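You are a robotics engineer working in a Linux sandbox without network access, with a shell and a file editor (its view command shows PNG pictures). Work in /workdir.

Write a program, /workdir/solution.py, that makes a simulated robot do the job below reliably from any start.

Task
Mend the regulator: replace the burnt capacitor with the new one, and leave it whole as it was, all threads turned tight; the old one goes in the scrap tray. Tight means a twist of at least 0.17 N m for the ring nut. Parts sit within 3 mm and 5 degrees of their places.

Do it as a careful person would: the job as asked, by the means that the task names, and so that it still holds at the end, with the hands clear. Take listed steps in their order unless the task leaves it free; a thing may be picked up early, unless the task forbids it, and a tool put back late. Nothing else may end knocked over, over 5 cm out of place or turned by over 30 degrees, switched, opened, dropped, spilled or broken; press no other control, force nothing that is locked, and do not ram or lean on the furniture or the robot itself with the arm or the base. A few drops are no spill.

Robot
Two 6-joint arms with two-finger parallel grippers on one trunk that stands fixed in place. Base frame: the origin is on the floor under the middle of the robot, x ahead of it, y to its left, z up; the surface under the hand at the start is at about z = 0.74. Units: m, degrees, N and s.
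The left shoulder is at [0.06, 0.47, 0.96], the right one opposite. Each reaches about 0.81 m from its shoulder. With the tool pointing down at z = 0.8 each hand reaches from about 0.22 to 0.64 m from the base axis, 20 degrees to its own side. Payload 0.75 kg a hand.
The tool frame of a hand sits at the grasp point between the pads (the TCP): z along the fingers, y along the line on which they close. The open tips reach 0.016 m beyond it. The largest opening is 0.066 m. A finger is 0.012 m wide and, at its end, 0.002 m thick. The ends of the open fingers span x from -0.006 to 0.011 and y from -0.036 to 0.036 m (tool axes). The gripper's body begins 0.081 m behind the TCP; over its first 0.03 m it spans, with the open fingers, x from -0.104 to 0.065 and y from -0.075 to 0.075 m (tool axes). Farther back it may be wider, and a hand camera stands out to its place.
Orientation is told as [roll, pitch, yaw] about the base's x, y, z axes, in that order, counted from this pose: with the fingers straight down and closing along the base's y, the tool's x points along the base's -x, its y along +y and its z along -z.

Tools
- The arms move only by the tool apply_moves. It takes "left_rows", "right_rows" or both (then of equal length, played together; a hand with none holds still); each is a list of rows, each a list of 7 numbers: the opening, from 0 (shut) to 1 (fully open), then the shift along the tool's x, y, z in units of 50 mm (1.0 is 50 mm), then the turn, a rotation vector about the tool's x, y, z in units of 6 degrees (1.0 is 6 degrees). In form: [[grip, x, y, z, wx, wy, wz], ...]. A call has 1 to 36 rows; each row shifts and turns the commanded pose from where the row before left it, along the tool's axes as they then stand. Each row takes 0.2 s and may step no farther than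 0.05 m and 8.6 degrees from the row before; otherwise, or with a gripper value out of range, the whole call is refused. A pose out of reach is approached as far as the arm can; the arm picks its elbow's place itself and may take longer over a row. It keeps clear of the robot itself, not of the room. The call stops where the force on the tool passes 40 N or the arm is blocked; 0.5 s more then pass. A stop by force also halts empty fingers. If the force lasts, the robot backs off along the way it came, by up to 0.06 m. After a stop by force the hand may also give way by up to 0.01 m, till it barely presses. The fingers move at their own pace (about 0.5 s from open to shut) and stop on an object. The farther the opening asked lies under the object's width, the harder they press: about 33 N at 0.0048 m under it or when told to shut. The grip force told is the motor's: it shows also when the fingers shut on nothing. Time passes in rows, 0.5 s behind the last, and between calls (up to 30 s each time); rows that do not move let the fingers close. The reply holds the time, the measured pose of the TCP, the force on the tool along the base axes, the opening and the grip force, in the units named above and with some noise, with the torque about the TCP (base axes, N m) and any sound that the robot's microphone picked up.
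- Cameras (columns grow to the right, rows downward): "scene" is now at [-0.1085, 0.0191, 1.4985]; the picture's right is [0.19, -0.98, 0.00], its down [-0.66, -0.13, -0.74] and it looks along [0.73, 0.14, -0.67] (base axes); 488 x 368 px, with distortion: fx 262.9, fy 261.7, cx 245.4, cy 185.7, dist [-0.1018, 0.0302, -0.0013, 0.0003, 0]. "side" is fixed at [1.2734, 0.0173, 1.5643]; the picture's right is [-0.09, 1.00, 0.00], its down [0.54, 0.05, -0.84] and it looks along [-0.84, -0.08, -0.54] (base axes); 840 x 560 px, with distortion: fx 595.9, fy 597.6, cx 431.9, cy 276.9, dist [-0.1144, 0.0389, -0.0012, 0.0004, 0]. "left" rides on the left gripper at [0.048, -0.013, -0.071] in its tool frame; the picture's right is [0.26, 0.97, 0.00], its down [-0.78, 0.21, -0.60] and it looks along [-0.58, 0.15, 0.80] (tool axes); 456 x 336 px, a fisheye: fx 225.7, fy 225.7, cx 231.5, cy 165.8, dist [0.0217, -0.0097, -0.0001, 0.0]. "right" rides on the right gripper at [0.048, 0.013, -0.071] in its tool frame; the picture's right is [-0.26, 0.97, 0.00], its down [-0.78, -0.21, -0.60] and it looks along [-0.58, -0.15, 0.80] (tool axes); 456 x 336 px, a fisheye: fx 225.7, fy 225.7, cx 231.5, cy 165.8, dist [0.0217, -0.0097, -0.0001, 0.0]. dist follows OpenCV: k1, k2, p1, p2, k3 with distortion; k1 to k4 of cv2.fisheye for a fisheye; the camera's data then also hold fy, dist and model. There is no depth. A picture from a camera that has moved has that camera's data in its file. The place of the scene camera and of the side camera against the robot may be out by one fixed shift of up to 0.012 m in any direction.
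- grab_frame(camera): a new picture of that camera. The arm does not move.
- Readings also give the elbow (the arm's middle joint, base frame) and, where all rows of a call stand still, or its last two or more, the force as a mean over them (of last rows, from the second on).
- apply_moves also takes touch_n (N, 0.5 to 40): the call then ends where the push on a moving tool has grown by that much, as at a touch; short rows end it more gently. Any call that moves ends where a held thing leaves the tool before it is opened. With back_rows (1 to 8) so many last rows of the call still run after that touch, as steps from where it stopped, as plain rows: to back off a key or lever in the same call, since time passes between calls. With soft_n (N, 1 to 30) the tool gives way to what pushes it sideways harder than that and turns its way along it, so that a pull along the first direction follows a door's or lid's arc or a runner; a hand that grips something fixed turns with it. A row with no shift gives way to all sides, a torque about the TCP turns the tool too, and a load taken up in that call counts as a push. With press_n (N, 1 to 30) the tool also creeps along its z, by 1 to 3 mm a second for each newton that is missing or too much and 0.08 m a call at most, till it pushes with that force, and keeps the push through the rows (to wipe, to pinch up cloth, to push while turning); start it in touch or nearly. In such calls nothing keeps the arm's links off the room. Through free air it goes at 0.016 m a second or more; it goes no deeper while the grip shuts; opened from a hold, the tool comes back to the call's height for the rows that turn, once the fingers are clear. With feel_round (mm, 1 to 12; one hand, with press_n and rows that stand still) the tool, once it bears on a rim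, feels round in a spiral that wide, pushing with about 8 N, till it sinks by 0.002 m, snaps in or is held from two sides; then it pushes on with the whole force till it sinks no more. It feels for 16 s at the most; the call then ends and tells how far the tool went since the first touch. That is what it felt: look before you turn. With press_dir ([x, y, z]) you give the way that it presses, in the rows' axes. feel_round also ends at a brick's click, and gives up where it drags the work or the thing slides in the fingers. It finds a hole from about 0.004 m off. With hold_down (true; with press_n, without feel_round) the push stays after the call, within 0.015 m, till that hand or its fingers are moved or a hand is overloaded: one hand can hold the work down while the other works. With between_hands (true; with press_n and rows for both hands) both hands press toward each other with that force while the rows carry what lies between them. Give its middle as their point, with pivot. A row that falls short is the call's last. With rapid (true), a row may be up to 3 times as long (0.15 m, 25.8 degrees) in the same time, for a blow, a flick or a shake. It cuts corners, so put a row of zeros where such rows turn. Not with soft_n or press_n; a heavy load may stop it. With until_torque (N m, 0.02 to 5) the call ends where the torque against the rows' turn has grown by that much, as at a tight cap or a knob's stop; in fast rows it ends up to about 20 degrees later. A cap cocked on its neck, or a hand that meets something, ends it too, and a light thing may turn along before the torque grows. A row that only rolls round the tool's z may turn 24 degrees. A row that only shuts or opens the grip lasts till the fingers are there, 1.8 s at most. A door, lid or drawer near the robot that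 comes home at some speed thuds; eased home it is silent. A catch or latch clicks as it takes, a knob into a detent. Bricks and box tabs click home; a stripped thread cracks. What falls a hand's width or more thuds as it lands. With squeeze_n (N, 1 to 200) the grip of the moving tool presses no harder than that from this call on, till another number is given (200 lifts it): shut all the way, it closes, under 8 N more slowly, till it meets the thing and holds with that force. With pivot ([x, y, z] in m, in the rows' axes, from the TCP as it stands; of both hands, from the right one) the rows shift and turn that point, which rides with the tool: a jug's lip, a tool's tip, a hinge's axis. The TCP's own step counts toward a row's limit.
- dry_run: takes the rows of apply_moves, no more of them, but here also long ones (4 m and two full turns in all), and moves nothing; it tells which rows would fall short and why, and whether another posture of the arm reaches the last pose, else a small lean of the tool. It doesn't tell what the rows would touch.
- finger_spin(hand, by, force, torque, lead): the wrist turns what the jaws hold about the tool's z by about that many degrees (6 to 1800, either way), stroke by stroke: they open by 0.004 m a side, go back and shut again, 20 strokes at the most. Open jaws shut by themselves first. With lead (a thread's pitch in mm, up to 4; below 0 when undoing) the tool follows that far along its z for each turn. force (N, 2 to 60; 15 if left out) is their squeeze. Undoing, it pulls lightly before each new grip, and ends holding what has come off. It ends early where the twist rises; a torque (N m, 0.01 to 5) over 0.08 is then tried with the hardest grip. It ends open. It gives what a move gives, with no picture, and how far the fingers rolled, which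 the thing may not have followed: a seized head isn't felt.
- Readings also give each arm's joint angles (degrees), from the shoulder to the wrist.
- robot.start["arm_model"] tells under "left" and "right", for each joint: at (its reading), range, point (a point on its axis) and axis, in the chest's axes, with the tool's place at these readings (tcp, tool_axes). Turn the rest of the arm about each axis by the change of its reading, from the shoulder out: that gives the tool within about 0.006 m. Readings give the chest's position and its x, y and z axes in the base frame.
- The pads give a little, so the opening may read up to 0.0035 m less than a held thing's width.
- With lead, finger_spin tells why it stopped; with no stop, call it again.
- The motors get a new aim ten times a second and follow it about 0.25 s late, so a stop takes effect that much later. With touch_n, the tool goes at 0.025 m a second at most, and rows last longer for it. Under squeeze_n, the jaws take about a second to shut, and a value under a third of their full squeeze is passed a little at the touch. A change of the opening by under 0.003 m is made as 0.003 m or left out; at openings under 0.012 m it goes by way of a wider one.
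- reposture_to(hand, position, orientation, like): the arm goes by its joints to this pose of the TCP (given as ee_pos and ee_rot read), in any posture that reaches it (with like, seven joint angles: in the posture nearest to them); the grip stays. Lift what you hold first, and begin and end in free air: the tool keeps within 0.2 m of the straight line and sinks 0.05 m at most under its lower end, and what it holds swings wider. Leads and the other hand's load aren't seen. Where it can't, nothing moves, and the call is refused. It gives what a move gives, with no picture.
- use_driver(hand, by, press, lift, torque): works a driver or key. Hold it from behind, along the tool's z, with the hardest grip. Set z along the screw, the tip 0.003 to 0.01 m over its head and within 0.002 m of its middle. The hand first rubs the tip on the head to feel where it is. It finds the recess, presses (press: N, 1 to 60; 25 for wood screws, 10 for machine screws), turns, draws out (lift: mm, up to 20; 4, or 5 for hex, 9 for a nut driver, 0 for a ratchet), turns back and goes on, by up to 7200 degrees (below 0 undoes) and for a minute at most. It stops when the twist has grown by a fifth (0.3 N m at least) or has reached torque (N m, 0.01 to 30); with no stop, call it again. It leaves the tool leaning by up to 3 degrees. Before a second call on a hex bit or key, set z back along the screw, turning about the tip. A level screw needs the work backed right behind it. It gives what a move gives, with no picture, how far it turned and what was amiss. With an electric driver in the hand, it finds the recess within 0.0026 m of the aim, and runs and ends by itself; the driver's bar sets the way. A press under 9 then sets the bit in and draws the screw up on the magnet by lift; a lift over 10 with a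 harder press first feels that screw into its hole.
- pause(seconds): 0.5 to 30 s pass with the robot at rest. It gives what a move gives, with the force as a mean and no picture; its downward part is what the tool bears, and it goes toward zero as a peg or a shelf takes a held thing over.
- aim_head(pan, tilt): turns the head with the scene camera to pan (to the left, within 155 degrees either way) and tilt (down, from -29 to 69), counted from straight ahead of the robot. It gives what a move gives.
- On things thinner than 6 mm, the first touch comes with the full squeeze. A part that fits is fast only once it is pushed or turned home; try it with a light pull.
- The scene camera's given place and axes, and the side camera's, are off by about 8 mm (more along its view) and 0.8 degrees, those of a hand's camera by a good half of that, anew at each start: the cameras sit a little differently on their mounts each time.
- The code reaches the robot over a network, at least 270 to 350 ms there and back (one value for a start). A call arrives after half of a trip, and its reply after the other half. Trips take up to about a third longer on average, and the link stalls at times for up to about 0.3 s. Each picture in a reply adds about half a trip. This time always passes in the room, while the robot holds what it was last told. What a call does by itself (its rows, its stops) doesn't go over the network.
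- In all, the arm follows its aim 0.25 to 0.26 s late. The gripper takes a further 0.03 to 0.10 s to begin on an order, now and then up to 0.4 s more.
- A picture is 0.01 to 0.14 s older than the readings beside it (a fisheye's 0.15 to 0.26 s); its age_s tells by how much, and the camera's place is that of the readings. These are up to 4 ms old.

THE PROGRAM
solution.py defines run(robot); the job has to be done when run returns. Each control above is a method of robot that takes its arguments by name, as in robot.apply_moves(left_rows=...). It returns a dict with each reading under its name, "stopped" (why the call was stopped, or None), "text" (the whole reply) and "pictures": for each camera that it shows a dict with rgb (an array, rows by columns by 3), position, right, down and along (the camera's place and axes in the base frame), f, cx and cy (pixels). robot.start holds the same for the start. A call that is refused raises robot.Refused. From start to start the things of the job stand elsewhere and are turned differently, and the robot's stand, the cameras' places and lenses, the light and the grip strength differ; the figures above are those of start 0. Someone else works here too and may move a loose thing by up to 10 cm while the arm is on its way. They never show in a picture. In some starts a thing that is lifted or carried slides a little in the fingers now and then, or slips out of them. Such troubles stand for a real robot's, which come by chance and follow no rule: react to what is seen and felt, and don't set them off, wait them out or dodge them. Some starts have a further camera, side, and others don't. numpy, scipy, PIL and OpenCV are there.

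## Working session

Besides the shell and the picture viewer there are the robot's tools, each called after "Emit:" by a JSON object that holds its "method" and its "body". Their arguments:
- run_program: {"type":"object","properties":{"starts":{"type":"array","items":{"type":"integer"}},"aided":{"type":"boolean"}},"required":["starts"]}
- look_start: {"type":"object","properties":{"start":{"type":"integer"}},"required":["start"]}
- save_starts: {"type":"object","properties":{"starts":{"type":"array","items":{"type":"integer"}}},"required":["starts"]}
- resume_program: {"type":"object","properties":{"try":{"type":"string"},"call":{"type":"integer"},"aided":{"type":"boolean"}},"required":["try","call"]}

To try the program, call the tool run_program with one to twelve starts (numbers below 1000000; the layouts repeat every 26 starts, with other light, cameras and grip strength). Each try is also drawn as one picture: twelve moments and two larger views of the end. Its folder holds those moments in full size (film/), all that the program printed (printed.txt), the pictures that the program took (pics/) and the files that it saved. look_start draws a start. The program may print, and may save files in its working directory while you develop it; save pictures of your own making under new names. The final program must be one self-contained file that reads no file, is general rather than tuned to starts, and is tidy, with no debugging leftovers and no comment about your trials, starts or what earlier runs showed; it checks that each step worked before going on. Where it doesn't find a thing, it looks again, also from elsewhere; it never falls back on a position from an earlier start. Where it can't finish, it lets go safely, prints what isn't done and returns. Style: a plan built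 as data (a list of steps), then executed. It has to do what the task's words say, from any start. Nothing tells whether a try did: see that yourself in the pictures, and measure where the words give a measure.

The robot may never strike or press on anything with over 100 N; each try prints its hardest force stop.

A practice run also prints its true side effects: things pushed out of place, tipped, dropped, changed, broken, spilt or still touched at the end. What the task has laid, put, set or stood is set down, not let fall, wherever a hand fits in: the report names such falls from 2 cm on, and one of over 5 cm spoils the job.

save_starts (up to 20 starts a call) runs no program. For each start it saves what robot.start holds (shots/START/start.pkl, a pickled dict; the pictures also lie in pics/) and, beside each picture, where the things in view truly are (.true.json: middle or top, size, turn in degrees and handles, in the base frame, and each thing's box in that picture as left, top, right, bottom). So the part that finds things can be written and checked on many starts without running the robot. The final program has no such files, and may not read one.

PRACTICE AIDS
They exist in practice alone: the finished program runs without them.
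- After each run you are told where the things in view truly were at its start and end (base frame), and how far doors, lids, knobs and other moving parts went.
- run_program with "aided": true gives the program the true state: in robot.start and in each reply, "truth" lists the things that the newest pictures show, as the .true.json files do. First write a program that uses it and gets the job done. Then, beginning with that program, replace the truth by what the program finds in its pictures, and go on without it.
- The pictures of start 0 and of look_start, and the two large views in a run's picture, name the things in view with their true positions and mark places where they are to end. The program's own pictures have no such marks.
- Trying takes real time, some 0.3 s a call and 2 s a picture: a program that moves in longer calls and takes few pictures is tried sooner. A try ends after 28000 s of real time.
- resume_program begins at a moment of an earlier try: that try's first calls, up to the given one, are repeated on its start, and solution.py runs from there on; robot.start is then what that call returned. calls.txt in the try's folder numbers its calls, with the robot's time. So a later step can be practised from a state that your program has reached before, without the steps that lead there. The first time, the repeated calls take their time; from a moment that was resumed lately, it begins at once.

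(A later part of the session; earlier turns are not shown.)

```bash
cd /workdir; ls dev; wc -l dev/g1.py dev/v1.py dev/f1.py dev/m1.py dev/w1.py dev/b1.py dev/j1.py dev/harness.py; cat dev/mk.sh; cat dev/sub.py; cat dev/g1.py dev/w1.py
```

```text
b1.py
bundle.py
cams014.pkl
dbg.py
e1.py
e2.py
e3.py
e4.py
e5.py
e6.py
e7.py
e8.py
e9.py
f.sh
f1.py
fing.pkl
fing.py
g.sh
g1.py
harness.py
j1.py
kin0.py
lib0.py
lib1.py
m1.py
mk.sh
mont.py
off.py
rep.py
show.py
sub.py
t1.py
t10.py
t11.py
t12.py
t13.py
t14.py
t2.py
t20.py
t21.py
t22.py
t23.py
t24.py
t25.py
t26.py
t27.py
t3.py
t30.py
t31.py
t32.py
t33.py
t34.py
t35.py
t36.py
t4.py
t5.py
t6.py
t7.py
t8.py
t9.py
trk0.py
true028.pkl
v1.py
vis0.py
w1.py
x0.py
x1.py
  100 dev/g1.py
  319 dev/v1.py
   58 dev/f1.py
  188 dev/m1.py
  102 dev/w1.py
  195 dev/b1.py
  514 dev/j1.py
  108 dev/harness.py
 1584 total
cd /workdir/dev; cat g1.py v1.py f1.py m1.py w1.py b1.py j1.py harness.py "$@" > ../solution.py
def sub(f,*pairs):
    s=open('/workdir/dev/'+f).read()
    for a,b in zip(pairs[::2],pairs[1::2]):
        assert a in s,(f,a)
        s=s.replace(a,b)
    open('/workdir/dev/'+f,'w').write(s)
import copy
import itertools

import cv2
import numpy as np
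from scipy.ndimage import map_coordinates
from scipy.spatial.transform import Rotation

MM = 0.001
UP = np.array([0.0, 0.0, 1.0])


# ---------------------------------------------------------------- poses (4 x 4 matrices)

def frame(p=(0, 0, 0), R=np.eye(3)):
    T = np.eye(4)
    T[:3, :3], T[:3, 3] = R, p
    return T


def shift(x=0.0, y=0.0, z=0.0):
    return frame((x, y, z))


def turn(axis, degrees):
    return frame(R=Rotation.from_euler(axis, degrees, degrees=True).as_matrix())


def inv(T):
    return frame(-T[:3, :3].T @ T[:3, 3], T[:3, :3].T)


def apply(T, points):
    return np.asarray(points) @ T[:3, :3].T + T[:3, 3]


def unit(v):
    return v / (np.linalg.norm(v, axis=-1, keepdims=True) + 1e-12)


def rotvec(R):
    return Rotation.from_matrix(R).as_rotvec()


def nudged(T, d):
    """T shifted by d[:3] and turned by d[3:] about its own origin, both in the outer axes."""
    return frame(T[:3, 3] + d[:3], Rotation.from_rotvec(d[3:]).as_matrix() @ T[:3, :3])


def between(A, B):
    """The nudge that takes A to B."""
    return np.r_[B[:3, 3] - A[:3, 3], rotvec(B[:3, :3] @ A[:3, :3].T)]


def gap(A, B):
    """Distance (m) and angle (degrees) between two poses."""
    d = between(A, B)
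    return np.linalg.norm(d[:3]), np.degrees(np.linalg.norm(d[3:]))


def yaw_of(T):
    return np.degrees(np.arctan2(T[1, 0] - T[0, 1], T[0, 0] + T[1, 1]))


def tilt_of(T):
    return np.degrees(np.arccos(np.clip(T[2, 2], -1, 1)))


def standing(x, y, z, yaw):
    return shift(x, y, z) @ turn('z', yaw)


def wrap(degrees, period=360.0):
    return (degrees + period / 2) % period - period / 2


def nearest_rotation(M):
    u, _, vt = np.linalg.svd(np.asarray(M, float))
    return u @ vt


def spread(mm, degrees):
    """Standard deviations of a pose, as a nudge."""
    return np.r_[np.broadcast_to(mm, 3) * MM, np.radians(np.broadcast_to(degrees, 3))]


def variance(*spreads):
    return np.diag(np.concatenate(spreads) ** 2)


def up(pose, mm):
    return shift(z=mm * MM) @ pose


def slid(A, B):
    """A, slid and turned on a level surface to lie as near to B as it can."""
    return nudged(A, between(A, B) * [1, 1, 0, 0, 0, 1])


DOWN = frame(R=np.diag([-1.0, 1.0, -1.0]))


# ---------------------------------------------------------------- the things of the job

TABLE_TOP, BOARD_TOP = 0.74, 0.764
SHAFT, SOCKET = 30.0, -22.0
CAPACITORS = ('burnt capacitor', 'new capacitor')
DIGITS = [(30, -21.5, 2.3, 'red ink'), (11.6, -10.7, 1.1, 'ink'), (11.1, 10.8, 2.3, 'ink'), (30, 21.5, 2.3, 'ink'), (48.6, 10.8, 2.2, 'ink')]


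def walls(x, y, height, thick, floor, material, **options):
    """An open box."""
    return [Box(a, b, (0, height), material, **options) for a, b in (
        ((-x, x), (y - thick, y)), ((-x, x), (-y, thick - y)), ((x - thick, x), (-y, y)), ((-x, thick - x), (-y, y)))
    ] + [Box((-x, x), (-y, y), (0, floor), material, 0)]


# Each thing's origin is the middle of its foot; x runs along the regulator, toward its knob.
SHAPES = {
    'table': [Box((-2000, 2000), (-2000, 2000), (-10, 0), 'table', 0)],
    'board': [Box((-300, 300), (-160, 160), (0, 24), 'board', 8, 'board edge')],
    'tray': [Box((-55, 55), (-44.3, 44.3), (0, 24), 'red', corner=10), Box((-30, 30), (-44.5, -44), (5, 20), 'white', 0)],
    'regulator': walls(60, 29, 11, 2.8, 2, 'slate') + [
        Box((-49, 49), (-25, 25), (2, 5), 'green'), Box((-34.9, -9.1), (-21.9, 21.9), (5, 16), 'white', 2),
        Box((-47.7, -38.5), (-12, 12), (5, 14), 'blue', 2), Drum(13, (5, 29.5), 'black', 2, SHAFT),
        Drum(9.5, (29, 38), 'black', 0, SHAFT), Drum(6.2, (38, 51), 'white', 1.5, SHAFT), Drum(2.9, (51, 62), 'white', 1.5, SHAFT)],
    'cover': [Box((-60.2, 60.2), (-29.2, 29.2), (0, 31), 'cream'), Drum(6.1, (31, 31.05), 'ink', 1.5, SHAFT)] + [
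        Box((x - w, x + w), (y - 4.1, y + 4.1), (31, 31.05), ink, 2, corner=0.5) for x, y, w, ink in DIGITS],
    'nut': [Drum(12.4, (0, 8.6), 'polished brass', sides='brass'), Drum(6.1, (8.6, 8.7), 'hole', 1.0)],
    'knob': [Drum(14.5, (0, 14.7), 'gloss', sides='black'), Box((-0.95, 1.45), (-14, -3), (14.5, 15.2), 'white', 1.0)],
    'burnt capacitor': [Box((-9, 9), (-18, 18), (5, 31), 'brown', 1.5)],
    'new capacitor': [Box((-9, 9), (-18, 18), (5, 31), 'gloss', 1.5)],
}
SIZES = {'board': (600, 320, 24), 'tray': (110, 90, 24), 'regulator': (120, 58, 62), 'cover': (120, 58, 31), 'nut': (25, 25, 9),
         'knob': (30, 30, 16), 'burnt capacitor': (18, 36, 31), 'new capacitor': (18, 36, 31)}
SEATS = {name: shift(x * MM, 0, z * MM) for name, x, z in (
    ('cover', 0, 11), ('nut', SHAFT, 42), ('knob', SHAFT, 53), ('burnt capacitor', SOCKET, 6), ('new capacitor', SOCKET, 6))}

# The ways in which a thing may rest on a surface, each with the swing of yaw that covers all its looks.
UPRIGHT, LYING = np.eye(4), shift(18 * MM, 0, 9 * MM) @ turn('y', -90)
END_FOR_END = shift(z=36 * MM) @ turn('x', 180)
RESTS = {'board': [(UPRIGHT, 20)], 'tray': [(UPRIGHT, 90)], 'regulator': [(UPRIGHT, 180)], 'cover': [(UPRIGHT, 180)],
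         'nut': [(UPRIGHT, 0)], 'knob': [(UPRIGHT, 180)], 'burnt capacitor': [(LYING, 90)],
         'new capacitor': [(up(UPRIGHT, 2), 90), (LYING, 90), (turn('z', 180) @ LYING, 90)]}


def lettering(pic, camera, pose):
    """How well a capacitor's print shows on its broad side and stays off its top end: -1 to 1."""
    eye = apply(inv(pose), camera[:3, 3]) - 18 * MM * UP
    x, facing = 9 * np.sign(eye[0]), abs(unit(eye)[0]) > 0.4

    def contrast(lines):
        uv = pic.project(apply(inv(camera) @ pose, [[(x * MM, y * MM, z * MM) for y in range(-12, 13)] for x, z in lines]))
        return np.tanh((features(pic.sample(uv))[..., 0].std(1) / 0.15) ** 2).mean()

    if facing:
        return contrast([(x, 9.5), (x, 12), (x, 22)]) - contrast([(x, 26.5), (x, 27.5)])
    return 0.6 - contrast([(-4, 31), (0, 31), (4, 31)])


def gripper_shapes(width):
    """A rough hull of a gripper in its tool's axes, to tell what it hides from the other hand's camera."""
    w = width / 2 / MM
    return [Box(x, (-y, y), z, 'unknown', 0) for x, y, z in (
        ((-8, 13), w + 8, (0, 18)), ((-15, 17), w + 16, (-20, 0)), ((-32, 27), w + 26, (-70, -20)),
        ((-32, 32), 78, (-120, -62)), ((-106, 67), 35, (-200, -78)))]


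def gripper_points(width):
    """Points on the underside of a gripper (fingers, rail, motor and camera), in its tool's axes."""
    body = [np.mgrid[a:b:5j, -y:y:5j, z:z + 1].reshape(3, -1).T * MM for a, b, y, z in (
        (-30, 30, 75, -81), (-104, 65, 35, -81), (30, 66, 35, -62))]
    return np.vstack(finger_hulls(width) + body)


class Thing:
    """A rigid thing. Its seat is its pose on its host: the regulator, a hand, or the room (None)."""

    def __init__(self, name):
        self.name, self.shapes, self.size = name, SHAPES[name], np.array(SIZES.get(name, (0, 0, 0))) * MM
        self.host, self.seat, self.rest = None, None, UPRIGHT

    @property
    def pose(self):
        return self.seat if self.host is None else self.host.pose @ self.seat

    @property
    def root(self):
        return self.host.root if isinstance(self.host, Thing) else self

    @property
    def hull(self):
        return apply(self.pose, corners(self.size * [-0.5, -0.5, 0], self.size * [0.5, 0.5, 1]))

    def covers(self, points, margin=0.0):
        """Which points lie over or under this thing."""
        pose = self.pose
        local = ((points - apply(pose, self.size * UP / 2)) * [1, 1, 0]) @ pose[:3, :3]
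        return (abs(local) < np.maximum(self.size / 2 + margin, 1e-3)).all(-1)

    def put(self, pose, host=None):
        self.host, self.seat = host, pose if host is None else inv(host.pose) @ pose
```

```bash
cd /workdir; cat dev/b1.py
```

```text
# ---------------------------------------------------------------- keeping track of the things

SEEN, SURE = 0.3, 0.45
NEAR, FAR = (9, 6, 4, 3, 2, 2), (22, 14, 9, 5, 3, 2, 2)
FIXED, PLAY = spread(0.01, 0.01), spread(1.2, 0.35)
SKEW = np.radians([0.6, 0.7, 0.9, 2.5, 1.8, 4.5])


def on_surface(mm, degrees):
    return spread((mm, mm, 0.01), (0.01, 0.01, degrees))


class Bench:
    """What is known of the things and of the arms' errors: a Kalman filter that is fed with pictures."""

    def __init__(self, link):
        self.link, self.latest = link, None
        self.things = {name: Thing(name) for name in SHAPES}
        self.slots = {item: slice(6 * i, 6 * i + 6) for i, item in enumerate(link.hands + list(self.things.values()))}
        self.cov = variance(*[SKEW] * len(link.hands), *[FIXED] * len(self.things))
        self['table'].put(shift(z=TABLE_TOP))
        for name in ('cover', 'nut', 'knob', 'burnt capacitor'):
            self.seat(self[name])

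    def __getitem__(self, name):
        return self.things[name]

    def seat(self, part, mm=0.0):
        part.host, part.seat, part.rest = self['regulator'], up(SEATS[part.name], mm), UPRIGHT

    def place(self, thing, pose, mm, degrees):
        """Notes that a thing rests at a pose, give or take."""
        slot = self.slots[thing]
        thing.put(pose)
        self.cov[slot, :] = self.cov[:, slot] = 0
        self.cov[slot, slot] = variance(on_surface(mm, degrees))

    def doubt(self, things, sigma):
        """Notes that some things may all be off by one and the same nudge."""
        for a, b in itertools.product(things, things):
            self.cov[self.slots[a], self.slots[b]] += variance(sigma)

    def whole(self, thing):
        """The shapes of a thing and of all that sits on it."""
        return thing.shapes + [Placed(s, t.seat) for t in self.things.values() if t.host is thing for s in t.shapes]

    def held(self, hand):
        return next((t for t in self.things.values() if t.host is hand), None)

    def loose(self):
        return [t for t in self.things.values() if t.host is None and t.seat is not None and t.name != 'table']

    def scene(self, viewer, without=()):
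        """All that is known to be there, as a camera on the viewer (a hand or None) would see it."""
        things = [t for t in self.things.values() if t.root is t and t.seat is not None and t not in without]
        return ([(self.whole(t), t.pose) for t in things]
                + [(gripper_shapes(h.width), h.pose) for h in self.link.hands if h is not viewer])

    def level(self, points):
        """The height of the board or the table under some points."""
        on_board = self['board'].seat is not None and self['board'].covers(points)
        return np.where(on_board, BOARD_TOP, TABLE_TOP)

    def heights(self, points, margin, but=None):
        """The top of whatever stands within a margin of each of some points."""
        top, loose = np.full(np.shape(points)[:-1], TABLE_TOP), self.loose()
        for t in self.things.values():
            if t.root in loose and t.root is not but:
                top = np.where(t.covers(points, margin), np.maximum(top, t.hull[:, 2].max()), top)
        return top

    def free(self, points, margin, but):
        """Which points keep a margin from the loose things and from the board's edge."""
        return self.heights(points, margin, but) < self.level(points) + MM

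    def picture(self, hand):
        camera = hand.side if hand else 'scene'
        pic = Picture(self.link.call('grab_frame', camera=camera)['pictures'][camera])
        return without_fingers(pic, hand.mount, hand.width) if hand else pic

    def search(self, pic, camera, thing, point, radius, viewer=None, levels=(BOARD_TOP, TABLE_TOP)):
        """The best agreement that a thing reaches anywhere within a radius of a point, its pose there and the way it rests."""
        shapes, backdrop = self.whole(thing), self.scene(viewer, [thing])
        ground = [(t.shapes, t.pose) for t in (self['table'], self['board']) if t.seat is not None and t is not thing]
        known = [t.hull for t in self.things.values() if t.root.seat is not None and t.root is not thing and t.name not in ('table', 'board')]
        known += [apply(h.pose, corners(b.lo, b.hi)) for h in self.link.hands if h is not viewer for b in gripper_shapes(h.width)]
        unknown = pic.hiding(apply(inv(camera), hull) for hull in known)
        best, most = (0.0, None, None), 0.0
        for z, (rest, swing) in itertools.product(levels, RESTS[thing.name]):
            start = standing(*point[:2], z, -90) @ rest
            allowed = lambda p: (thing.name == 'board') | (self.level(p) == z) & self.free(p, 0.003, thing)
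            for rough, pose in scan(unknown, camera, shapes, start, radius, swing, ground, allowed):
                fit, eye = Fit(shapes, pose), Fit(None, camera)
                refine(pic, eye, np.eye(4), [fit], variance(spread((0.01, 0.01, 4), 0.6), on_surface(10, 10)), backdrop, (5, 3, 2))
                score = min(1.5 * rough, agreement(pic, eye.pose, shapes, fit.pose, backdrop + [(shapes, fit.pose)]))
                if thing.name == 'new capacitor' and viewer:
                    score *= 1 + 0.3 * lettering(pic, eye.pose, fit.pose)
                if rough * score > most:
                    best, most = (score, slid(pose, camera @ inv(eye.pose) @ fit.pose), rest), rough * score
        return best

    def prior(self, hand, things):
        """How the poses of a hand and of some things hang on the filter's state, and their covariance."""
        H = np.zeros((6 + 6 * len(things), len(self.cov)))
        H[:6, self.slots[hand]] = hand.arm.chain(hand.q + hand.skew)[1]
        for k, thing in enumerate(things, 1):
            H[6 * k:6 * k + 6, self.slots[thing]] = np.eye(6) * (thing.host is None)
        return H, H @ self.cov @ H.T + variance(PLAY, *[spread(3, 2) if t.host else FIXED for t in things])

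    def align(self, pic, hand, start, reaches):
        """Fits the hand and the things in its view to a picture: each seen thing's agreement, the fits and their covariance."""
        carried = [self.held(h) for h in self.link.hands if h is not hand and self.held(h)]
        near = [t for t in self.loose() + carried if t.name == 'board' or gap(t.pose, hand.pose)[0] < 0.35]
        while True:
            tool, fits = Fit(None, hand.arm.forward(hand.q + hand.skew)), [Fit(self.whole(t), t.pose) for t in near]
            tool.pose, backdrop = start, self.scene(hand, near)
            cov = refine(pic, tool, hand.mount, fits, self.prior(hand, near)[1], backdrop, reaches)
            scene = backdrop + [(f.shapes, f.pose) for f in fits]
            scores = {t: agreement(pic, tool.pose @ hand.mount, f.shapes, f.pose, scene) for t, f in zip(near, fits)}
            if all(score >= SEEN for score in scores.values()):
                return scores, [tool] + fits, cov
            near = [t for t in near if scores[t] >= SEEN]

    def learn(self, hand, things, fits, cov):
        """Takes the outcome of a fit into the filter."""
        H, prior = self.prior(hand, things)
        gain = self.cov @ H.T @ np.linalg.inv(prior)
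        change = gain @ np.concatenate([between(f.prior, f.pose) for f in fits])
        self.cov -= gain @ (prior - cov) @ gain.T
        for h in self.link.hands:
            h.skew, h.offset = h.skew + change[self.slots[h]], h.offset + change[self.slots[h]]
        for thing in self.loose():
            thing.put(nudged(thing.pose, change[self.slots[thing]]))
        hand.offset, hand.looked = hand.arm.solve(fits[0].pose, hand.q + hand.skew) - hand.q, True
        for thing, fit in zip(things, fits[1:]):
            thing.put(fit.pose, thing.host)

    def check_grip(self, pic, hand):
        """Finds how the held thing sits in the fingers, where it may have slid or swung."""
        thing = self.held(hand)
        shapes, back = self.whole(thing), inv(hand.pose)
        backdrop, tries = [(s, back @ pose) for s, pose in self.scene(hand, [thing])], []
        for scale, reaches in ((1, NEAR), (4, FAR)):
            fit, sigma = Fit(shapes, thing.seat), spread((1.5 * scale, 0.3, 1.5 * scale), (0.5, 2 * scale, 0.1))
            refine(pic, Fit(None, np.eye(4)), hand.mount, [fit], variance(FIXED, sigma), backdrop, reaches)
            tries.append((agreement(pic, hand.mount, shapes, fit.pose, backdrop + [(shapes, fit.pose)]) - 0.03 * (scale - 1), fit.pose))
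        score, seat = max(tries, key=lambda t: t[0])
        if score >= SEEN:
            thing.seat = seat
        return score

    def look(self, hand, target, radius=0.13):
        """Takes a picture with a hand's camera and corrects the places of the hand and of the things.
        A target that isn't plainly where it was is sought within a radius. Tells if it was seen."""
        self.latest = pic = self.picture(hand)
        if self.held(hand):
            self.check_grip(pic, hand)
        self.doubt([hand], np.radians([0.02] * 6))
        for thing in self.loose():
            self.doubt([thing], on_surface(*[0.05 if thing.name == 'board' else 1.5 if thing is target else 0.3] * 2))
        starts, reaches = [hand.pose], NEAR if hand.looked else FAR
        if not hand.looked:
            found = self.search(pic, hand.pose @ hand.mount, target, target.pose[:3, 3], 0.06, hand)[1]
            starts += [] if found is None else [target.pose @ inv(found) @ hand.pose]
        scores, fits, cov = max((self.align(pic, hand, s, reaches) for s in starts), key=lambda a: sum(a[0].values()))
        if radius and scores.get(target, 0) < SURE + (-0.07 if target.name in ('regulator', 'board', 'tray') else 0.1):
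            score, pose, rest = self.search(pic, fits[0].pose @ hand.mount, target, target.pose[:3, 3], radius, hand)
            moved = pose is not None and (gap(pose, target.pose)[0] > 0.02 or rest is not target.rest)
            if score > max(SURE if moved else SEEN, scores.get(target, 0)) + 0.05:
                self.place(target, pose, 8, 5)
                target.rest = rest
                scores, fits, cov = self.align(pic, hand, fits[0].pose, reaches)
        if scores:
            self.learn(hand, list(scores), fits, cov)
        if target in scores and target.name == 'new capacitor' and tilt_of(target.rest) > 45:
            camera, other = hand.pose @ hand.mount, target.pose @ END_FOR_END
            if lettering(pic, camera, other) > lettering(pic, camera, target.pose) + 0.15:
                self.place(target, other, 2, 2)
        return target in scores

    def inspect(self, hand, part):
        """Finds how a part sits on the regulator. Gives its agreement with the picture."""
        regulator, seat = part.host, part.seat
        self.look(hand, regulator, 0.02)
        part.host, part.seat = None, None
        backdrop, camera, tries = self.scene(hand), hand.pose @ hand.mount, []
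        for mm in (0, 8):
            fit = Fit(part.shapes, regulator.pose @ up(seat, mm))
            refine(self.latest, Fit(None, camera), np.eye(4), [fit], variance(FIXED, spread((1, 1, 3), (0.5, 0.5, 10))), backdrop, NEAR)
            tries.append((agreement(self.latest, camera, fit.shapes, fit.pose, backdrop + [(fit.shapes, fit.pose)]) - 0.01 * mm, fit.pose))
        score, pose = max(tries, key=lambda t: t[0])
        part.put(pose, regulator)
        return score
```

```bash
cd /workdir; cat dev/j1.py
```

```text
# ---------------------------------------------------------------- the job

TIP = 16 * MM
PITCH, THREAD, TIGHT = 1.5, 9.0, 0.17
STROKE = (-12, 130)  # yaws of the hand against the regulator; farther round, its motor would meet the other hand
LANDING = {'new capacitor': 5, 'cover': 20, 'nut': 9, 'knob': 9}
LIFTS = {'knob': (28, 0.002), 'nut': (24, 0.004), 'cover': (62, 0.006), 'burnt capacitor': (28, 0.002), 'new capacitor': (28, 0.002)}
PUSHES = {'new capacitor': (2, 6, 11, 16, 22), 'cover': (2, 3, 5), 'nut': (2,), 'knob': (2, 6, 11, 16, 22)}
SPOTS = {'regulator': (0.315, -0.02), 'knob': (0.295, -0.145), 'nut': (0.295, -0.2), 'cover': (0.295, -0.3)}
PARKED = {'left': standing(0.30, 0.38, 0.98, 45) @ DOWN, 'right': standing(0.30, -0.32, 0.98, -45) @ DOWN}
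SIDES = ('right', 'left')


def grasp(height, yaw=0.0, tilt=0.0, x=0.0, pad=1.0):
    """A pose of the tool in a thing's axes: the point of the finger tips at pad (mm along the tool's x) lies
    at x and height (mm), and the tool leans back by tilt, with its camera on top."""
    return shift(x * MM, 0, height * MM) @ turn('z', yaw) @ turn('y', tilt) @ DOWN @ shift(-pad * MM, 0, -TIP)


def by_its_sides(height):
    return [(side, grasp(height, yaw, tilt, 3)) for tilt in (10, 25) for side in SIDES[::-1] for yaw in (180, 0)]


# The ways to take each thing, as (hand, grasp), the best first.
GRASPS = {
    'regulator': by_its_sides(18), 'open regulator': by_its_sides(4),
    'knob': [('right', grasp(3.5, yaw, 15, pad=2)) for yaw in (0, 45, 90)],
    'nut': [('right', grasp(2, yaw)) for yaw in range(0, 360, 45)],
    'cover': [('right', grasp(15, yaw)) for yaw in (0, 180)],
    'capacitor': [(side, grasp(22, yaw, tilt, pad=4)) for tilt in (35, 42) for side in SIDES for yaw in (0, 180)],
    'lying capacitor': [(side, inv(LYING) @ grasp(4, yaw, tilt, pad=3)) for tilt in (0, 30) for side in SIDES for yaw in (0, 180)],
}
# Where the left hand pins the regulator down while a part is worked on, and from where it watches the cover go on.
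HOLDS = {'knob': grasp(42, 180, 48, 2, -1), 'nut': grasp(42, 180, 48, -48, -1), 'capacitor': grasp(14, 180, 48, -45, -1)}
WATCH = grasp(60, 180, 55, -95, -1)


def kind(thing):
    return thing.name.split()[-1]


class Trouble(Exception):
    """A step didn't work out."""


class Job:
    """The steps of the job. Each starts from what is known, so that it can be run again after some trouble."""

    def __init__(self, robot):
        self.link = Link(robot)
        self.left, self.right = self.link.hands
        self.bench = Bench(self.link)
        self.regulator = self.bench['regulator']
        self.home = self.workplace = self.lost = None

    # ---- moving

    def other(self, hand):
        return self.left if hand is self.right else self.right

    def fits(self, hand, thing):
        return -4.5 * MM < hand.width - thing.size[1] < 2 * MM

    def check(self, hand, stopped=None):
        """Makes sure that a move wasn't stopped and that what was held still is."""
        thing = self.bench.held(hand)
        if thing and stopped:
            self.link.call('pause', seconds=0.5)
        if thing and not self.fits(hand, thing):
            point = thing.pose[:3, 3]
            self.bench.place(thing, slid(standing(*point[:2], self.bench.level(point), -90) @ thing.rest, thing.pose), 10, 10)
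            self.lost = hand, thing
            raise Trouble(f'the {thing.name} slipped out of the fingers')
        if stopped:
            raise Trouble(f'the {hand.side} hand was stopped: {stopped}')

    def headroom(self, pose, points, margin, but=None):
        """How far some points of a tool at a pose stay above all that is within a margin of them."""
        points = apply(pose, points)
        return (points[:, 2] - self.bench.heights(points, margin, but)).min()

    def travel(self, hand, pose, mm=None, **options):
        """Goes to a pose over the top of whatever stands on the way, and there corrects to within mm."""
        here, held, way = hand.pose, self.bench.held(hand), []
        if np.linalg.norm(pose[:2, 3] - here[:2, 3]) > 0.025 or gap(here, pose)[1] > 20:
            way = [here, hand.halfway(pose), pose]
            points = np.vstack([gripper_points(OPENING), *([apply(inv(here), held.hull)] if held else [])])
            track = [here] + line(way[0], way[1], 0.02) + line(way[1], way[2], 0.02)
            z = max(p[2, 3] - self.headroom(p, points, 0.035) for p in track) + 0.015
            way = [shift(z=max(0, z - p[2, 3])) @ p for p in way]
        self.check(hand, hand.move(*way, pose, **options))
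        if mm and gap(hand.pose, pose)[0] > mm * MM:
            self.check(hand, hand.settle(pose, mm, **options))

    def rise(self, hand, mm, step=0.01):
        self.check(hand, hand.move(up(hand.pose, mm), step=step))

    def park(self, hand):
        if not self.bench.held(hand) and gap(hand.pose, PARKED[hand.side])[0] > 0.03:
            self.rise(hand, 25)
            self.travel(hand, PARKED[hand.side], grip=1.0)

    # ---- looking

    def sight(self, hand, thing, where, views):
        """Looks at a thing from poses behind and above where() (both in mm), and makes sure that it is still there."""
        was = thing.pose
        for back, height in views:
            self.travel(hand, up(where() @ shift(z=-back * MM), height), grip=None if self.bench.held(hand) else 1.0)
            if not self.bench.look(hand, thing):
                self.lost = hand, thing
                raise Trouble(f'the {thing.name} is not where it was')
            dist, angle = gap(was, thing.pose)
            if dist > 0.035 or angle > 15:
                raise Trouble(f'the {thing.name} has been moved')

    def locate(self, hand, thing):
        """Looks for a lost thing: on its own seat, if it was lost there, then all around from several sides."""
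        bench, pose, grip = self.bench, thing.pose, None if self.bench.held(hand) else 1.0
        seat = self.regulator.pose @ SEATS.get(thing.name, shift(1.0))
        if np.linalg.norm(seat[:2, 3] - pose[:2, 3]) < 0.02:
            self.travel(hand, up(seat @ grasp(0, 0 if hand is self.right else 180, 15), 75), grip=grip)
            bench.seat(thing)
            if bench.inspect(hand, thing) > SURE:
                return
            bench.place(thing, pose, 10, 10)
        ray = (pose[:3, 3] - hand.arm.shoulder)[:2]
        for back, side, height in ((0.03, 0, 0.13), (0.12, 0.07, 0.17), (0.12, -0.07, 0.17), (-0.06, 0, 0.17)):
            view = standing(*hand.arm.shoulder[:2], TABLE_TOP + height, np.degrees(np.arctan2(ray[1], ray[0])))
            view = view @ shift(min(np.linalg.norm(ray) - back, 0.52), side) @ DOWN
            if gap(view, self.other(hand).pose)[0] < 0.28:
                self.park(self.other(hand))
            self.travel(hand, view, grip=grip)
            if bench.look(hand, thing, 0.2):
                return
        raise Trouble(f'the {thing.name} was not found')

    # ---- taking and leaving

    def spots(self, thing, wish):
        """Free and level places for a thing that is turned as the regulator is, the nearest to a wish first."""
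        ground = np.mgrid[-1:1:5j, -1:1:5j, 0:1].reshape(3, -1).T * thing.size / 2
        for move in sorted(np.mgrid[-3:4, -8:9].reshape(2, -1).T * 0.01, key=np.linalg.norm):
            pose = standing(*(wish + move), self.bench.level(np.r_[wish + move, 0]), -90)
            points = apply(pose, ground)
            if (self.bench.heights(points, 0.018, thing) < pose[2, 3] + MM).all() and (self.bench.level(points) == pose[2, 3]).all():
                yield pose

    def spot(self, thing):
        pose = next(self.spots(thing, SPOTS[thing.name]), None)
        if pose is None:
            raise Trouble(f'there is no room for the {thing.name}')
        return pose

    def choose(self, thing, pose, grasps, goals):
        """The least strain with which a free hand can take a thing from a pose to one of some goals, that hand and its grasp."""
        options = [(np.inf, None, None)]
        for side, grip in grasps:
            hand = getattr(self, side)
            if not self.bench.held(hand) and (pose @ grip)[2, 2] < -0.5:
                cramped = self.headroom(pose @ grip, gripper_points(thing.size[1] + 18 * MM), 0.004, thing) < 0
                strain = max(0.96, hand.strain(pose @ grip), min(hand.strain(goal @ grip) for goal in goals))
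                options.append((strain + 0.5 * cramped, hand, grip))
        return min(options, key=lambda option: option[0])

    def reach(self, hand, thing, grip):
        """Brings the open fingers round a thing."""
        where = lambda: thing.pose @ grip
        top = (thing.hull[:, 2].max() - apply(where(), [0, 0, TIP])[2]) / MM
        self.sight(hand, thing.root, where, ((40, top + 15), (0, max(top, 15) + 8)))
        opening = min(1.0, (thing.size[1] + 18 * MM) / OPENING)
        if opening == 1.0:
            self.travel(hand, up(where(), top + 6), 1.2)
        self.travel(hand, where(), 1.2, step=0.01, grip=opening)

    def shut_on(self, hand, thing):
        hand.fingers(0)
        if not self.fits(hand, thing):
            raise Trouble(f'the fingers missed the {thing.name}')

    def grab(self, hand, thing):
        self.shut_on(hand, thing)
        thing.put(thing.pose, hand)
        thing.seat[1, 3] = 0.0

    def take(self, thing, grasps, goals):
        """Picks up a loose thing so that it can be brought to one of some goals."""
        strain, hand, grip = self.choose(thing, thing.pose, grasps, goals)
        if strain > 1.1:
            self.lost = self.right if thing.pose[1, 3] < 0 else self.left, thing
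            raise Trouble(f'no hand can take the {thing.name} where it lies')
        if gap(thing.pose, self.other(hand).pose)[0] < 0.26:
            self.park(self.other(hand))
        self.reach(hand, thing, grip)
        if thing is self.regulator and self.home is None:
            self.home = hand, hand.q, inv(hand.arm.forward(hand.q + hand.skew)) @ thing.pose
        self.grab(hand, thing)
        self.rise(hand, 18, step=0.005)

    def easiest(self, thing, goals):
        return min(goals, key=lambda goal: thing.host.strain(goal @ inv(thing.seat)))

    def release(self, hand, mm=30):
        hand.ease()
        hand.fingers(hand.width + 0.014)
        self.rise(hand, mm)

    def set_down(self, thing, pose, mm=2.5):
        """Lowers a held thing till it rests at a pose, and lets go."""
        hand, where = thing.host, pose @ inv(thing.seat)
        self.travel(hand, up(where, 10), mm)
        self.check(hand, hand.move(up(where, -3), step=0.004))
        if abs(thing.pose[2, 3] - pose[2, 3]) > 0.008:
            raise Trouble(f'the {thing.name} did not come down where it should')
        self.bench.place(thing, slid(pose, thing.pose), 2, 2)
        self.release(hand)

    def steady(self, hold):
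        """The left hand pins the regulator to the table with the tips of its shut fingers."""
        hand, where = self.left, lambda: self.regulator.pose @ hold
        if gap(hand.pose, where())[0] > 0.007:
            self.rise(hand, 15)
            self.sight(hand, self.regulator, where, ((0, 45),))
            self.travel(hand, up(where(), 15), grip=0.0)
            self.travel(hand, up(where(), 5), 1.5, step=0.005)
        self.check(hand, hand.move(where(), push=-10 * UP))

    # ---- the nut

    def nut_pose(self, yaw):
        return self.bench['nut'].pose @ grasp(2, yaw)

    def grip_nut(self, yaw, look):
        """Takes a new grip on the nut, with the hand at a yaw against the regulator.
        The camera sees the regulator well only from the far end of a stroke."""
        hand, was = self.right, self.regulator.pose
        now = wrap(yaw_of(inv(was) @ hand.pose @ DOWN) - 60) + 60
        if not hand.grip:
            hand.ease()
            hand.fingers(0.037)
        seen = not (look and now > 100 > yaw) or self.bench.look(hand, self.regulator)
        if abs(now - yaw) > 8:
            self.check(hand, hand.roll(now - yaw))
        if look and yaw > 100:
            seen = self.bench.look(hand, self.regulator)
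        if not seen or gap(was, self.regulator.pose)[1] > 8:
            raise Trouble('the regulator did not stay in place')
        self.check(hand, hand.settle(self.nut_pose(yaw), 1.5, 3))
        self.shut_on(hand, self.bench['nut'])

    def wind(self, degrees):
        """Notes that the nut was turned up its thread. Gives its height above its seat (mm)."""
        nut = self.bench['nut']
        height = np.clip((nut.seat - SEATS['nut'])[2, 3] / MM + degrees / 360 * PITCH, 0, THREAD)
        self.bench.seat(nut, height)
        return height

    def unscrew(self):
        hand, (near, far) = self.right, STROKE
        for stroke in range(int((THREAD - self.wind(0)) / PITCH * 360 / (far - near)) + 3):
            self.grip_nut(near, stroke % 4 == 1)
            self.check(hand, hand.roll(near - far))
            self.wind(far - near)
        self.grip_nut(0, False)

    def screw(self):
        """Runs the nut down stroke by stroke, then tightens it."""
        hand, (near, far), idle, margin = self.right, STROKE, [0.05], 0.04
        for stroke in range(24):
            snug = hand.roll(far - near, until_torque=0.08)
            height = self.wind(wrap(yaw_of(inv(self.regulator.pose) @ hand.pose @ DOWN) - 60) + 60 - far)
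            if not snug:
                idle.append(hand.torque[2])
            self.grip_nut(far, stroke % 4 == 0 or snug)
            if snug:
                self.steady(HOLDS['nut'])
                twist = self.tighten() - np.clip(np.mean(idle), 0.02, 0.08)
                if twist > TIGHT + margin:
                    if height > 2.5:
                        raise Trouble('the nut has jammed on its way down')
                    return self.wind(-720)
                margin = min(margin, 0.0 if twist > TIGHT / 2 else 0.04)
                self.wind(-60)
                self.grip_nut(far, True)
        raise Trouble('the nut does not come tight')

    def tighten(self):
        """Turns on in small steps till the torque is well above what is asked, or the fingers slip. Gives that torque."""
        hand, torques = self.right, []
        for _ in range(10):
            self.check(hand, hand.roll(6))
            if not self.fits(hand, self.bench['nut']):
                return 0.0
            torques.append(hand.torque[2])
            if len(torques) > 3 and np.mean(torques[-4:]) > TIGHT + 0.13:
                break
        return np.mean(torques[-4:])

    # ---- getting hold of the parts

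    def detach(self, part):
        """Takes a part off the regulator, with the right hand."""
        hand = self.right
        if kind(part) in HOLDS:
            self.steady(HOLDS[kind(part)])
        else:
            self.park(self.left)
        self.reach(hand, part, GRASPS[kind(part)][0][1])
        if part.name == 'nut':
            self.unscrew()
        self.grab(hand, part)
        low = hand.pose
        self.rise(hand, *LIFTS[part.name])
        if not self.bench.look(hand, self.regulator, 0) and part.name == 'nut':
            hand.move(low, step=0.004)
            self.bench.seat(part, THREAD - PITCH)
            raise Trouble('the nut has not come free')

    def turn_about(self, part, goals):
        """Lays a capacitor that has fallen over so that a hand can take it by its top end."""
        places = (spot @ turn('z', yaw) @ LYING for spot in itertools.islice(self.spots(part, part.pose[:2, 3]), 0, None, 9) for yaw in range(0, 360, 30))
        places = list(itertools.islice((p for p in places if self.choose(part, p, GRASPS['capacitor'], goals)[0] < 1), 6))
        if not places:
            raise Trouble(f'there is no room for the {part.name}')
        if part.host is None:
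            self.take(part, GRASPS['lying capacitor'], places)
        self.set_down(part, self.easiest(part, places))

    def seats(self, part):
        """The poses in which a part sits rightly on the regulator."""
        yaws = {'capacitor': (0, 180), 'nut': range(0, 360, 45)}.get(kind(part), (0,))
        return [self.regulator.pose @ SEATS[part.name] @ turn('z', yaw) for yaw in yaws]

    def in_tray(self, part):
        """Poses in which a part rests on the tray's floor."""
        middle = self.bench['tray'].pose[:3, 3] + 4 * MM * UP
        return [standing(*middle - 0.015 * unit((middle - hand.arm.shoulder) * [1, 1, 0]), yaw) @ part.rest
                for hand in self.link.hands for yaw in range(-180, 180, 10)]

    # ---- the steps

    def survey(self):
        """Finds the things with the head's camera."""
        bench, names = self.bench, ('board', 'regulator', 'tray', 'new capacitor')
        for hand in (self.right, self.left):
            self.park(hand)
        for pan, tilt in ((12, 50), (0, 44), (25, 56)):
            self.link.call('aim_head', pan=pan, tilt=tilt)
            pic, board = bench.picture(None), bench['board']
            for thing in (bench[name] for name in names):
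                if thing.seat is None and (thing is board or board.seat is not None):
                    middle, level = (np.array([0.55, 0.1]), TABLE_TOP) if thing is board else (board.pose[:2, 3], BOARD_TOP)
                    score, pose, rest = bench.search(pic, pic.told, thing, middle, 0.33, None, [level])
                    if score > SURE:
                        bench.place(thing, pose, 6, 3)
                        thing.rest = rest
            missing = [name for name in names if bench[name].seat is None]
            if not missing:
                return bench.doubt(bench.loose(), on_surface(13, 0.01))
        raise Trouble('not found: ' + ', '.join(missing))

    def carry(self, goal, mm):
        thing = self.regulator
        if thing.host is None:
            whole = self.bench['knob'].host is thing
            self.take(thing, GRASPS['regulator' if whole else 'open regulator'], [goal()])
        self.travel(thing.host, up(goal() @ inv(thing.seat), 25))
        self.bench.look(thing.host, self.bench['board'], 0)
        self.set_down(thing, goal(), mm)

    def bring(self):
        """Stands the regulator on the table, where both hands can work on it."""
        thing = self.regulator
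        if self.workplace is None or thing.host or (np.array(gap(thing.pose, self.workplace)) > (0.03, 12)).any():
            self.carry(lambda: self.spot(thing), 2.5)
            self.workplace = thing.pose

    def remove(self, name):
        """Takes a part off and lays it aside, or in the tray if it is the burnt one."""
        part, burnt = self.bench[name], name == 'burnt capacitor'
        goals = lambda: self.in_tray(part) if burnt else [self.spot(part)]
        if part.host is self.regulator:
            self.bring()
            self.detach(part)
        elif part.host is None:
            self.take(part, GRASPS['lying capacitor' if burnt else name], goals())
        if burnt:
            self.sight(part.host, self.bench['tray'], lambda: self.easiest(part, goals()) @ inv(part.seat), ((0, 60),))
        self.set_down(part, self.easiest(part, goals()))
        if burnt:
            part.seat = None

    def refit(self, name):
        """Puts a part in its place on the regulator and makes it fast."""
        part, bench = self.bench[name], self.bench
        self.bring()
        if part.host is self.regulator:
            self.detach(part)
        elif part.host is None:
            if kind(part) == 'capacitor' and self.choose(part, part.pose, GRASPS['capacitor'], self.seats(part))[0] > 1:
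                self.turn_about(part, self.seats(part))
            self.take(part, GRASPS[kind(part)], self.seats(part))
        hand = part.host
        yaw = yaw_of(inv(self.regulator.pose) @ self.easiest(part, self.seats(part)))
        where = lambda: self.regulator.pose @ SEATS[name] @ turn('z', yaw) @ inv(part.seat)
        landing = LANDING[name]
        if name == 'cover':
            self.sight(self.left, self.regulator, lambda: self.regulator.pose @ WATCH, ((0, 0),))
            for height in (45, 30):
                self.travel(hand, up(where(), height), 2.0)
                bench.look(self.left, self.regulator, 0)
        elif name == 'nut':
            self.steady(HOLDS['nut'])
            yaw = STROKE[1] - yaw_of(inv(part.seat) @ DOWN)
            self.sight(hand, self.regulator, where, ((0, landing + 45), (0, landing + 18)))
        else:
            self.park(self.other(hand))
            self.sight(hand, self.regulator, where, ((0, landing + 45), (0, landing + 15)))
        if name == 'nut':
            self.travel(hand, up(where(), 25), 1.2)
        self.travel(hand, up(where(), landing + 5), 0.8, step=0.003)
        self.press(hand, part, where)
        bench.seat(part, THREAD * (name == 'nut'))
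        if name == 'nut':
            self.screw()
        self.release(hand, 45)
        self.approve(hand, part)

    def press(self, hand, part, where):
        """Pushes a held part down onto its seat with rising force, till it snaps home or lies on it."""
        depth = THREAD * MM * (part.name == 'nut')
        for force in PUSHES[part.name]:
            goal = where()
            goal[2, 3] = max(goal[2, 3] + depth, hand.pose[2, 3] - 0.009)
            self.check(hand, hand.move(goal, step=0.002, push=-force * UP))
            if 'snap' in self.link.heard:
                return
        if part.name == 'cover':
            self.bench.look(self.left, self.regulator, 0)
        if part.name not in ('cover', 'nut') or hand.pose[2, 3] - where()[2, 3] - depth > 0.003:
            raise Trouble(f'the {part.name} does not go home')

    def approve(self, hand, part):
        """Makes sure by a picture that a part sits in its place."""
        score = self.bench.inspect(hand, part)
        d = between(SEATS[part.name], part.seat)
        if score > SURE and (part.name == 'knob' and abs(d[5]) > np.radians(3.5) or part.name == 'cover' and d[2] > 0.004):
            raise Trouble(f'the {part.name} sits awry')
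        self.bench.seat(part)

    def replace(self):
        """Puts the regulator back where it was. That place is kept as the joint angles with which it was first taken."""
        if self.regulator.host is None:
            self.park(self.right)
        hand, q, seat = self.home
        self.carry(lambda: slid(standing(0, 0, BOARD_TOP, -90), hand.arm.forward(q + hand.skew) @ seat), 1.0)

    def withdraw(self):
        for hand in self.link.hands:
            self.park(hand)

    # ---- trouble

    def recover(self):
        """Lifts the hands clear of the work, and finds again what was lost."""
        for hand in (self.right, self.left):
            if not hand.grip and hand.width > 0.005 and not self.bench.held(hand):
                self.release(hand)
            elif self.headroom(hand.pose, gripper_points(hand.width), 0.01) < 0.01:
                self.rise(hand, 30)
        if self.lost:
            self.locate(*self.lost)
            self.lost = None

    def attempt(self, step, *arguments, tries=7):
        """Runs a step till it has worked. Tells if it has."""
        for again in range(tries):
            try:
                if again:
                    self.recover()
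                getattr(self, step)(*arguments)
                return True
            except (Trouble, self.link.robot.Refused) as trouble:
                print(f'{" ".join((step, *arguments))}: {trouble}')
        return False

    def let_go(self):
        """Sets down what is still held and takes the hands away."""
        for hand in self.link.hands:
            thing = self.bench.held(hand)
            if thing:
                self.set_down(thing, next(self.spots(thing, SPOTS.get(thing.name, SPOTS['knob'])), thing.pose) @ thing.rest)
        self.withdraw()


PLAN = [
    ('survey',), ('bring',),
    ('remove', 'knob'), ('remove', 'nut'), ('remove', 'cover'), ('remove', 'burnt capacitor'),
    ('refit', 'new capacitor'), ('refit', 'cover'), ('refit', 'nut'), ('refit', 'knob'),
    ('replace',), ('withdraw',),
]


def run(robot):
    job = Job(robot)
    for done, step in enumerate(PLAN):
        if not job.attempt(*step):
            job.lost = None
            job.attempt('let_go', tries=3)
            print('Not done: ' + ', '.join(' '.join(step) for step in PLAN[done:]))
            return
    print('The regulator is mended.')
```

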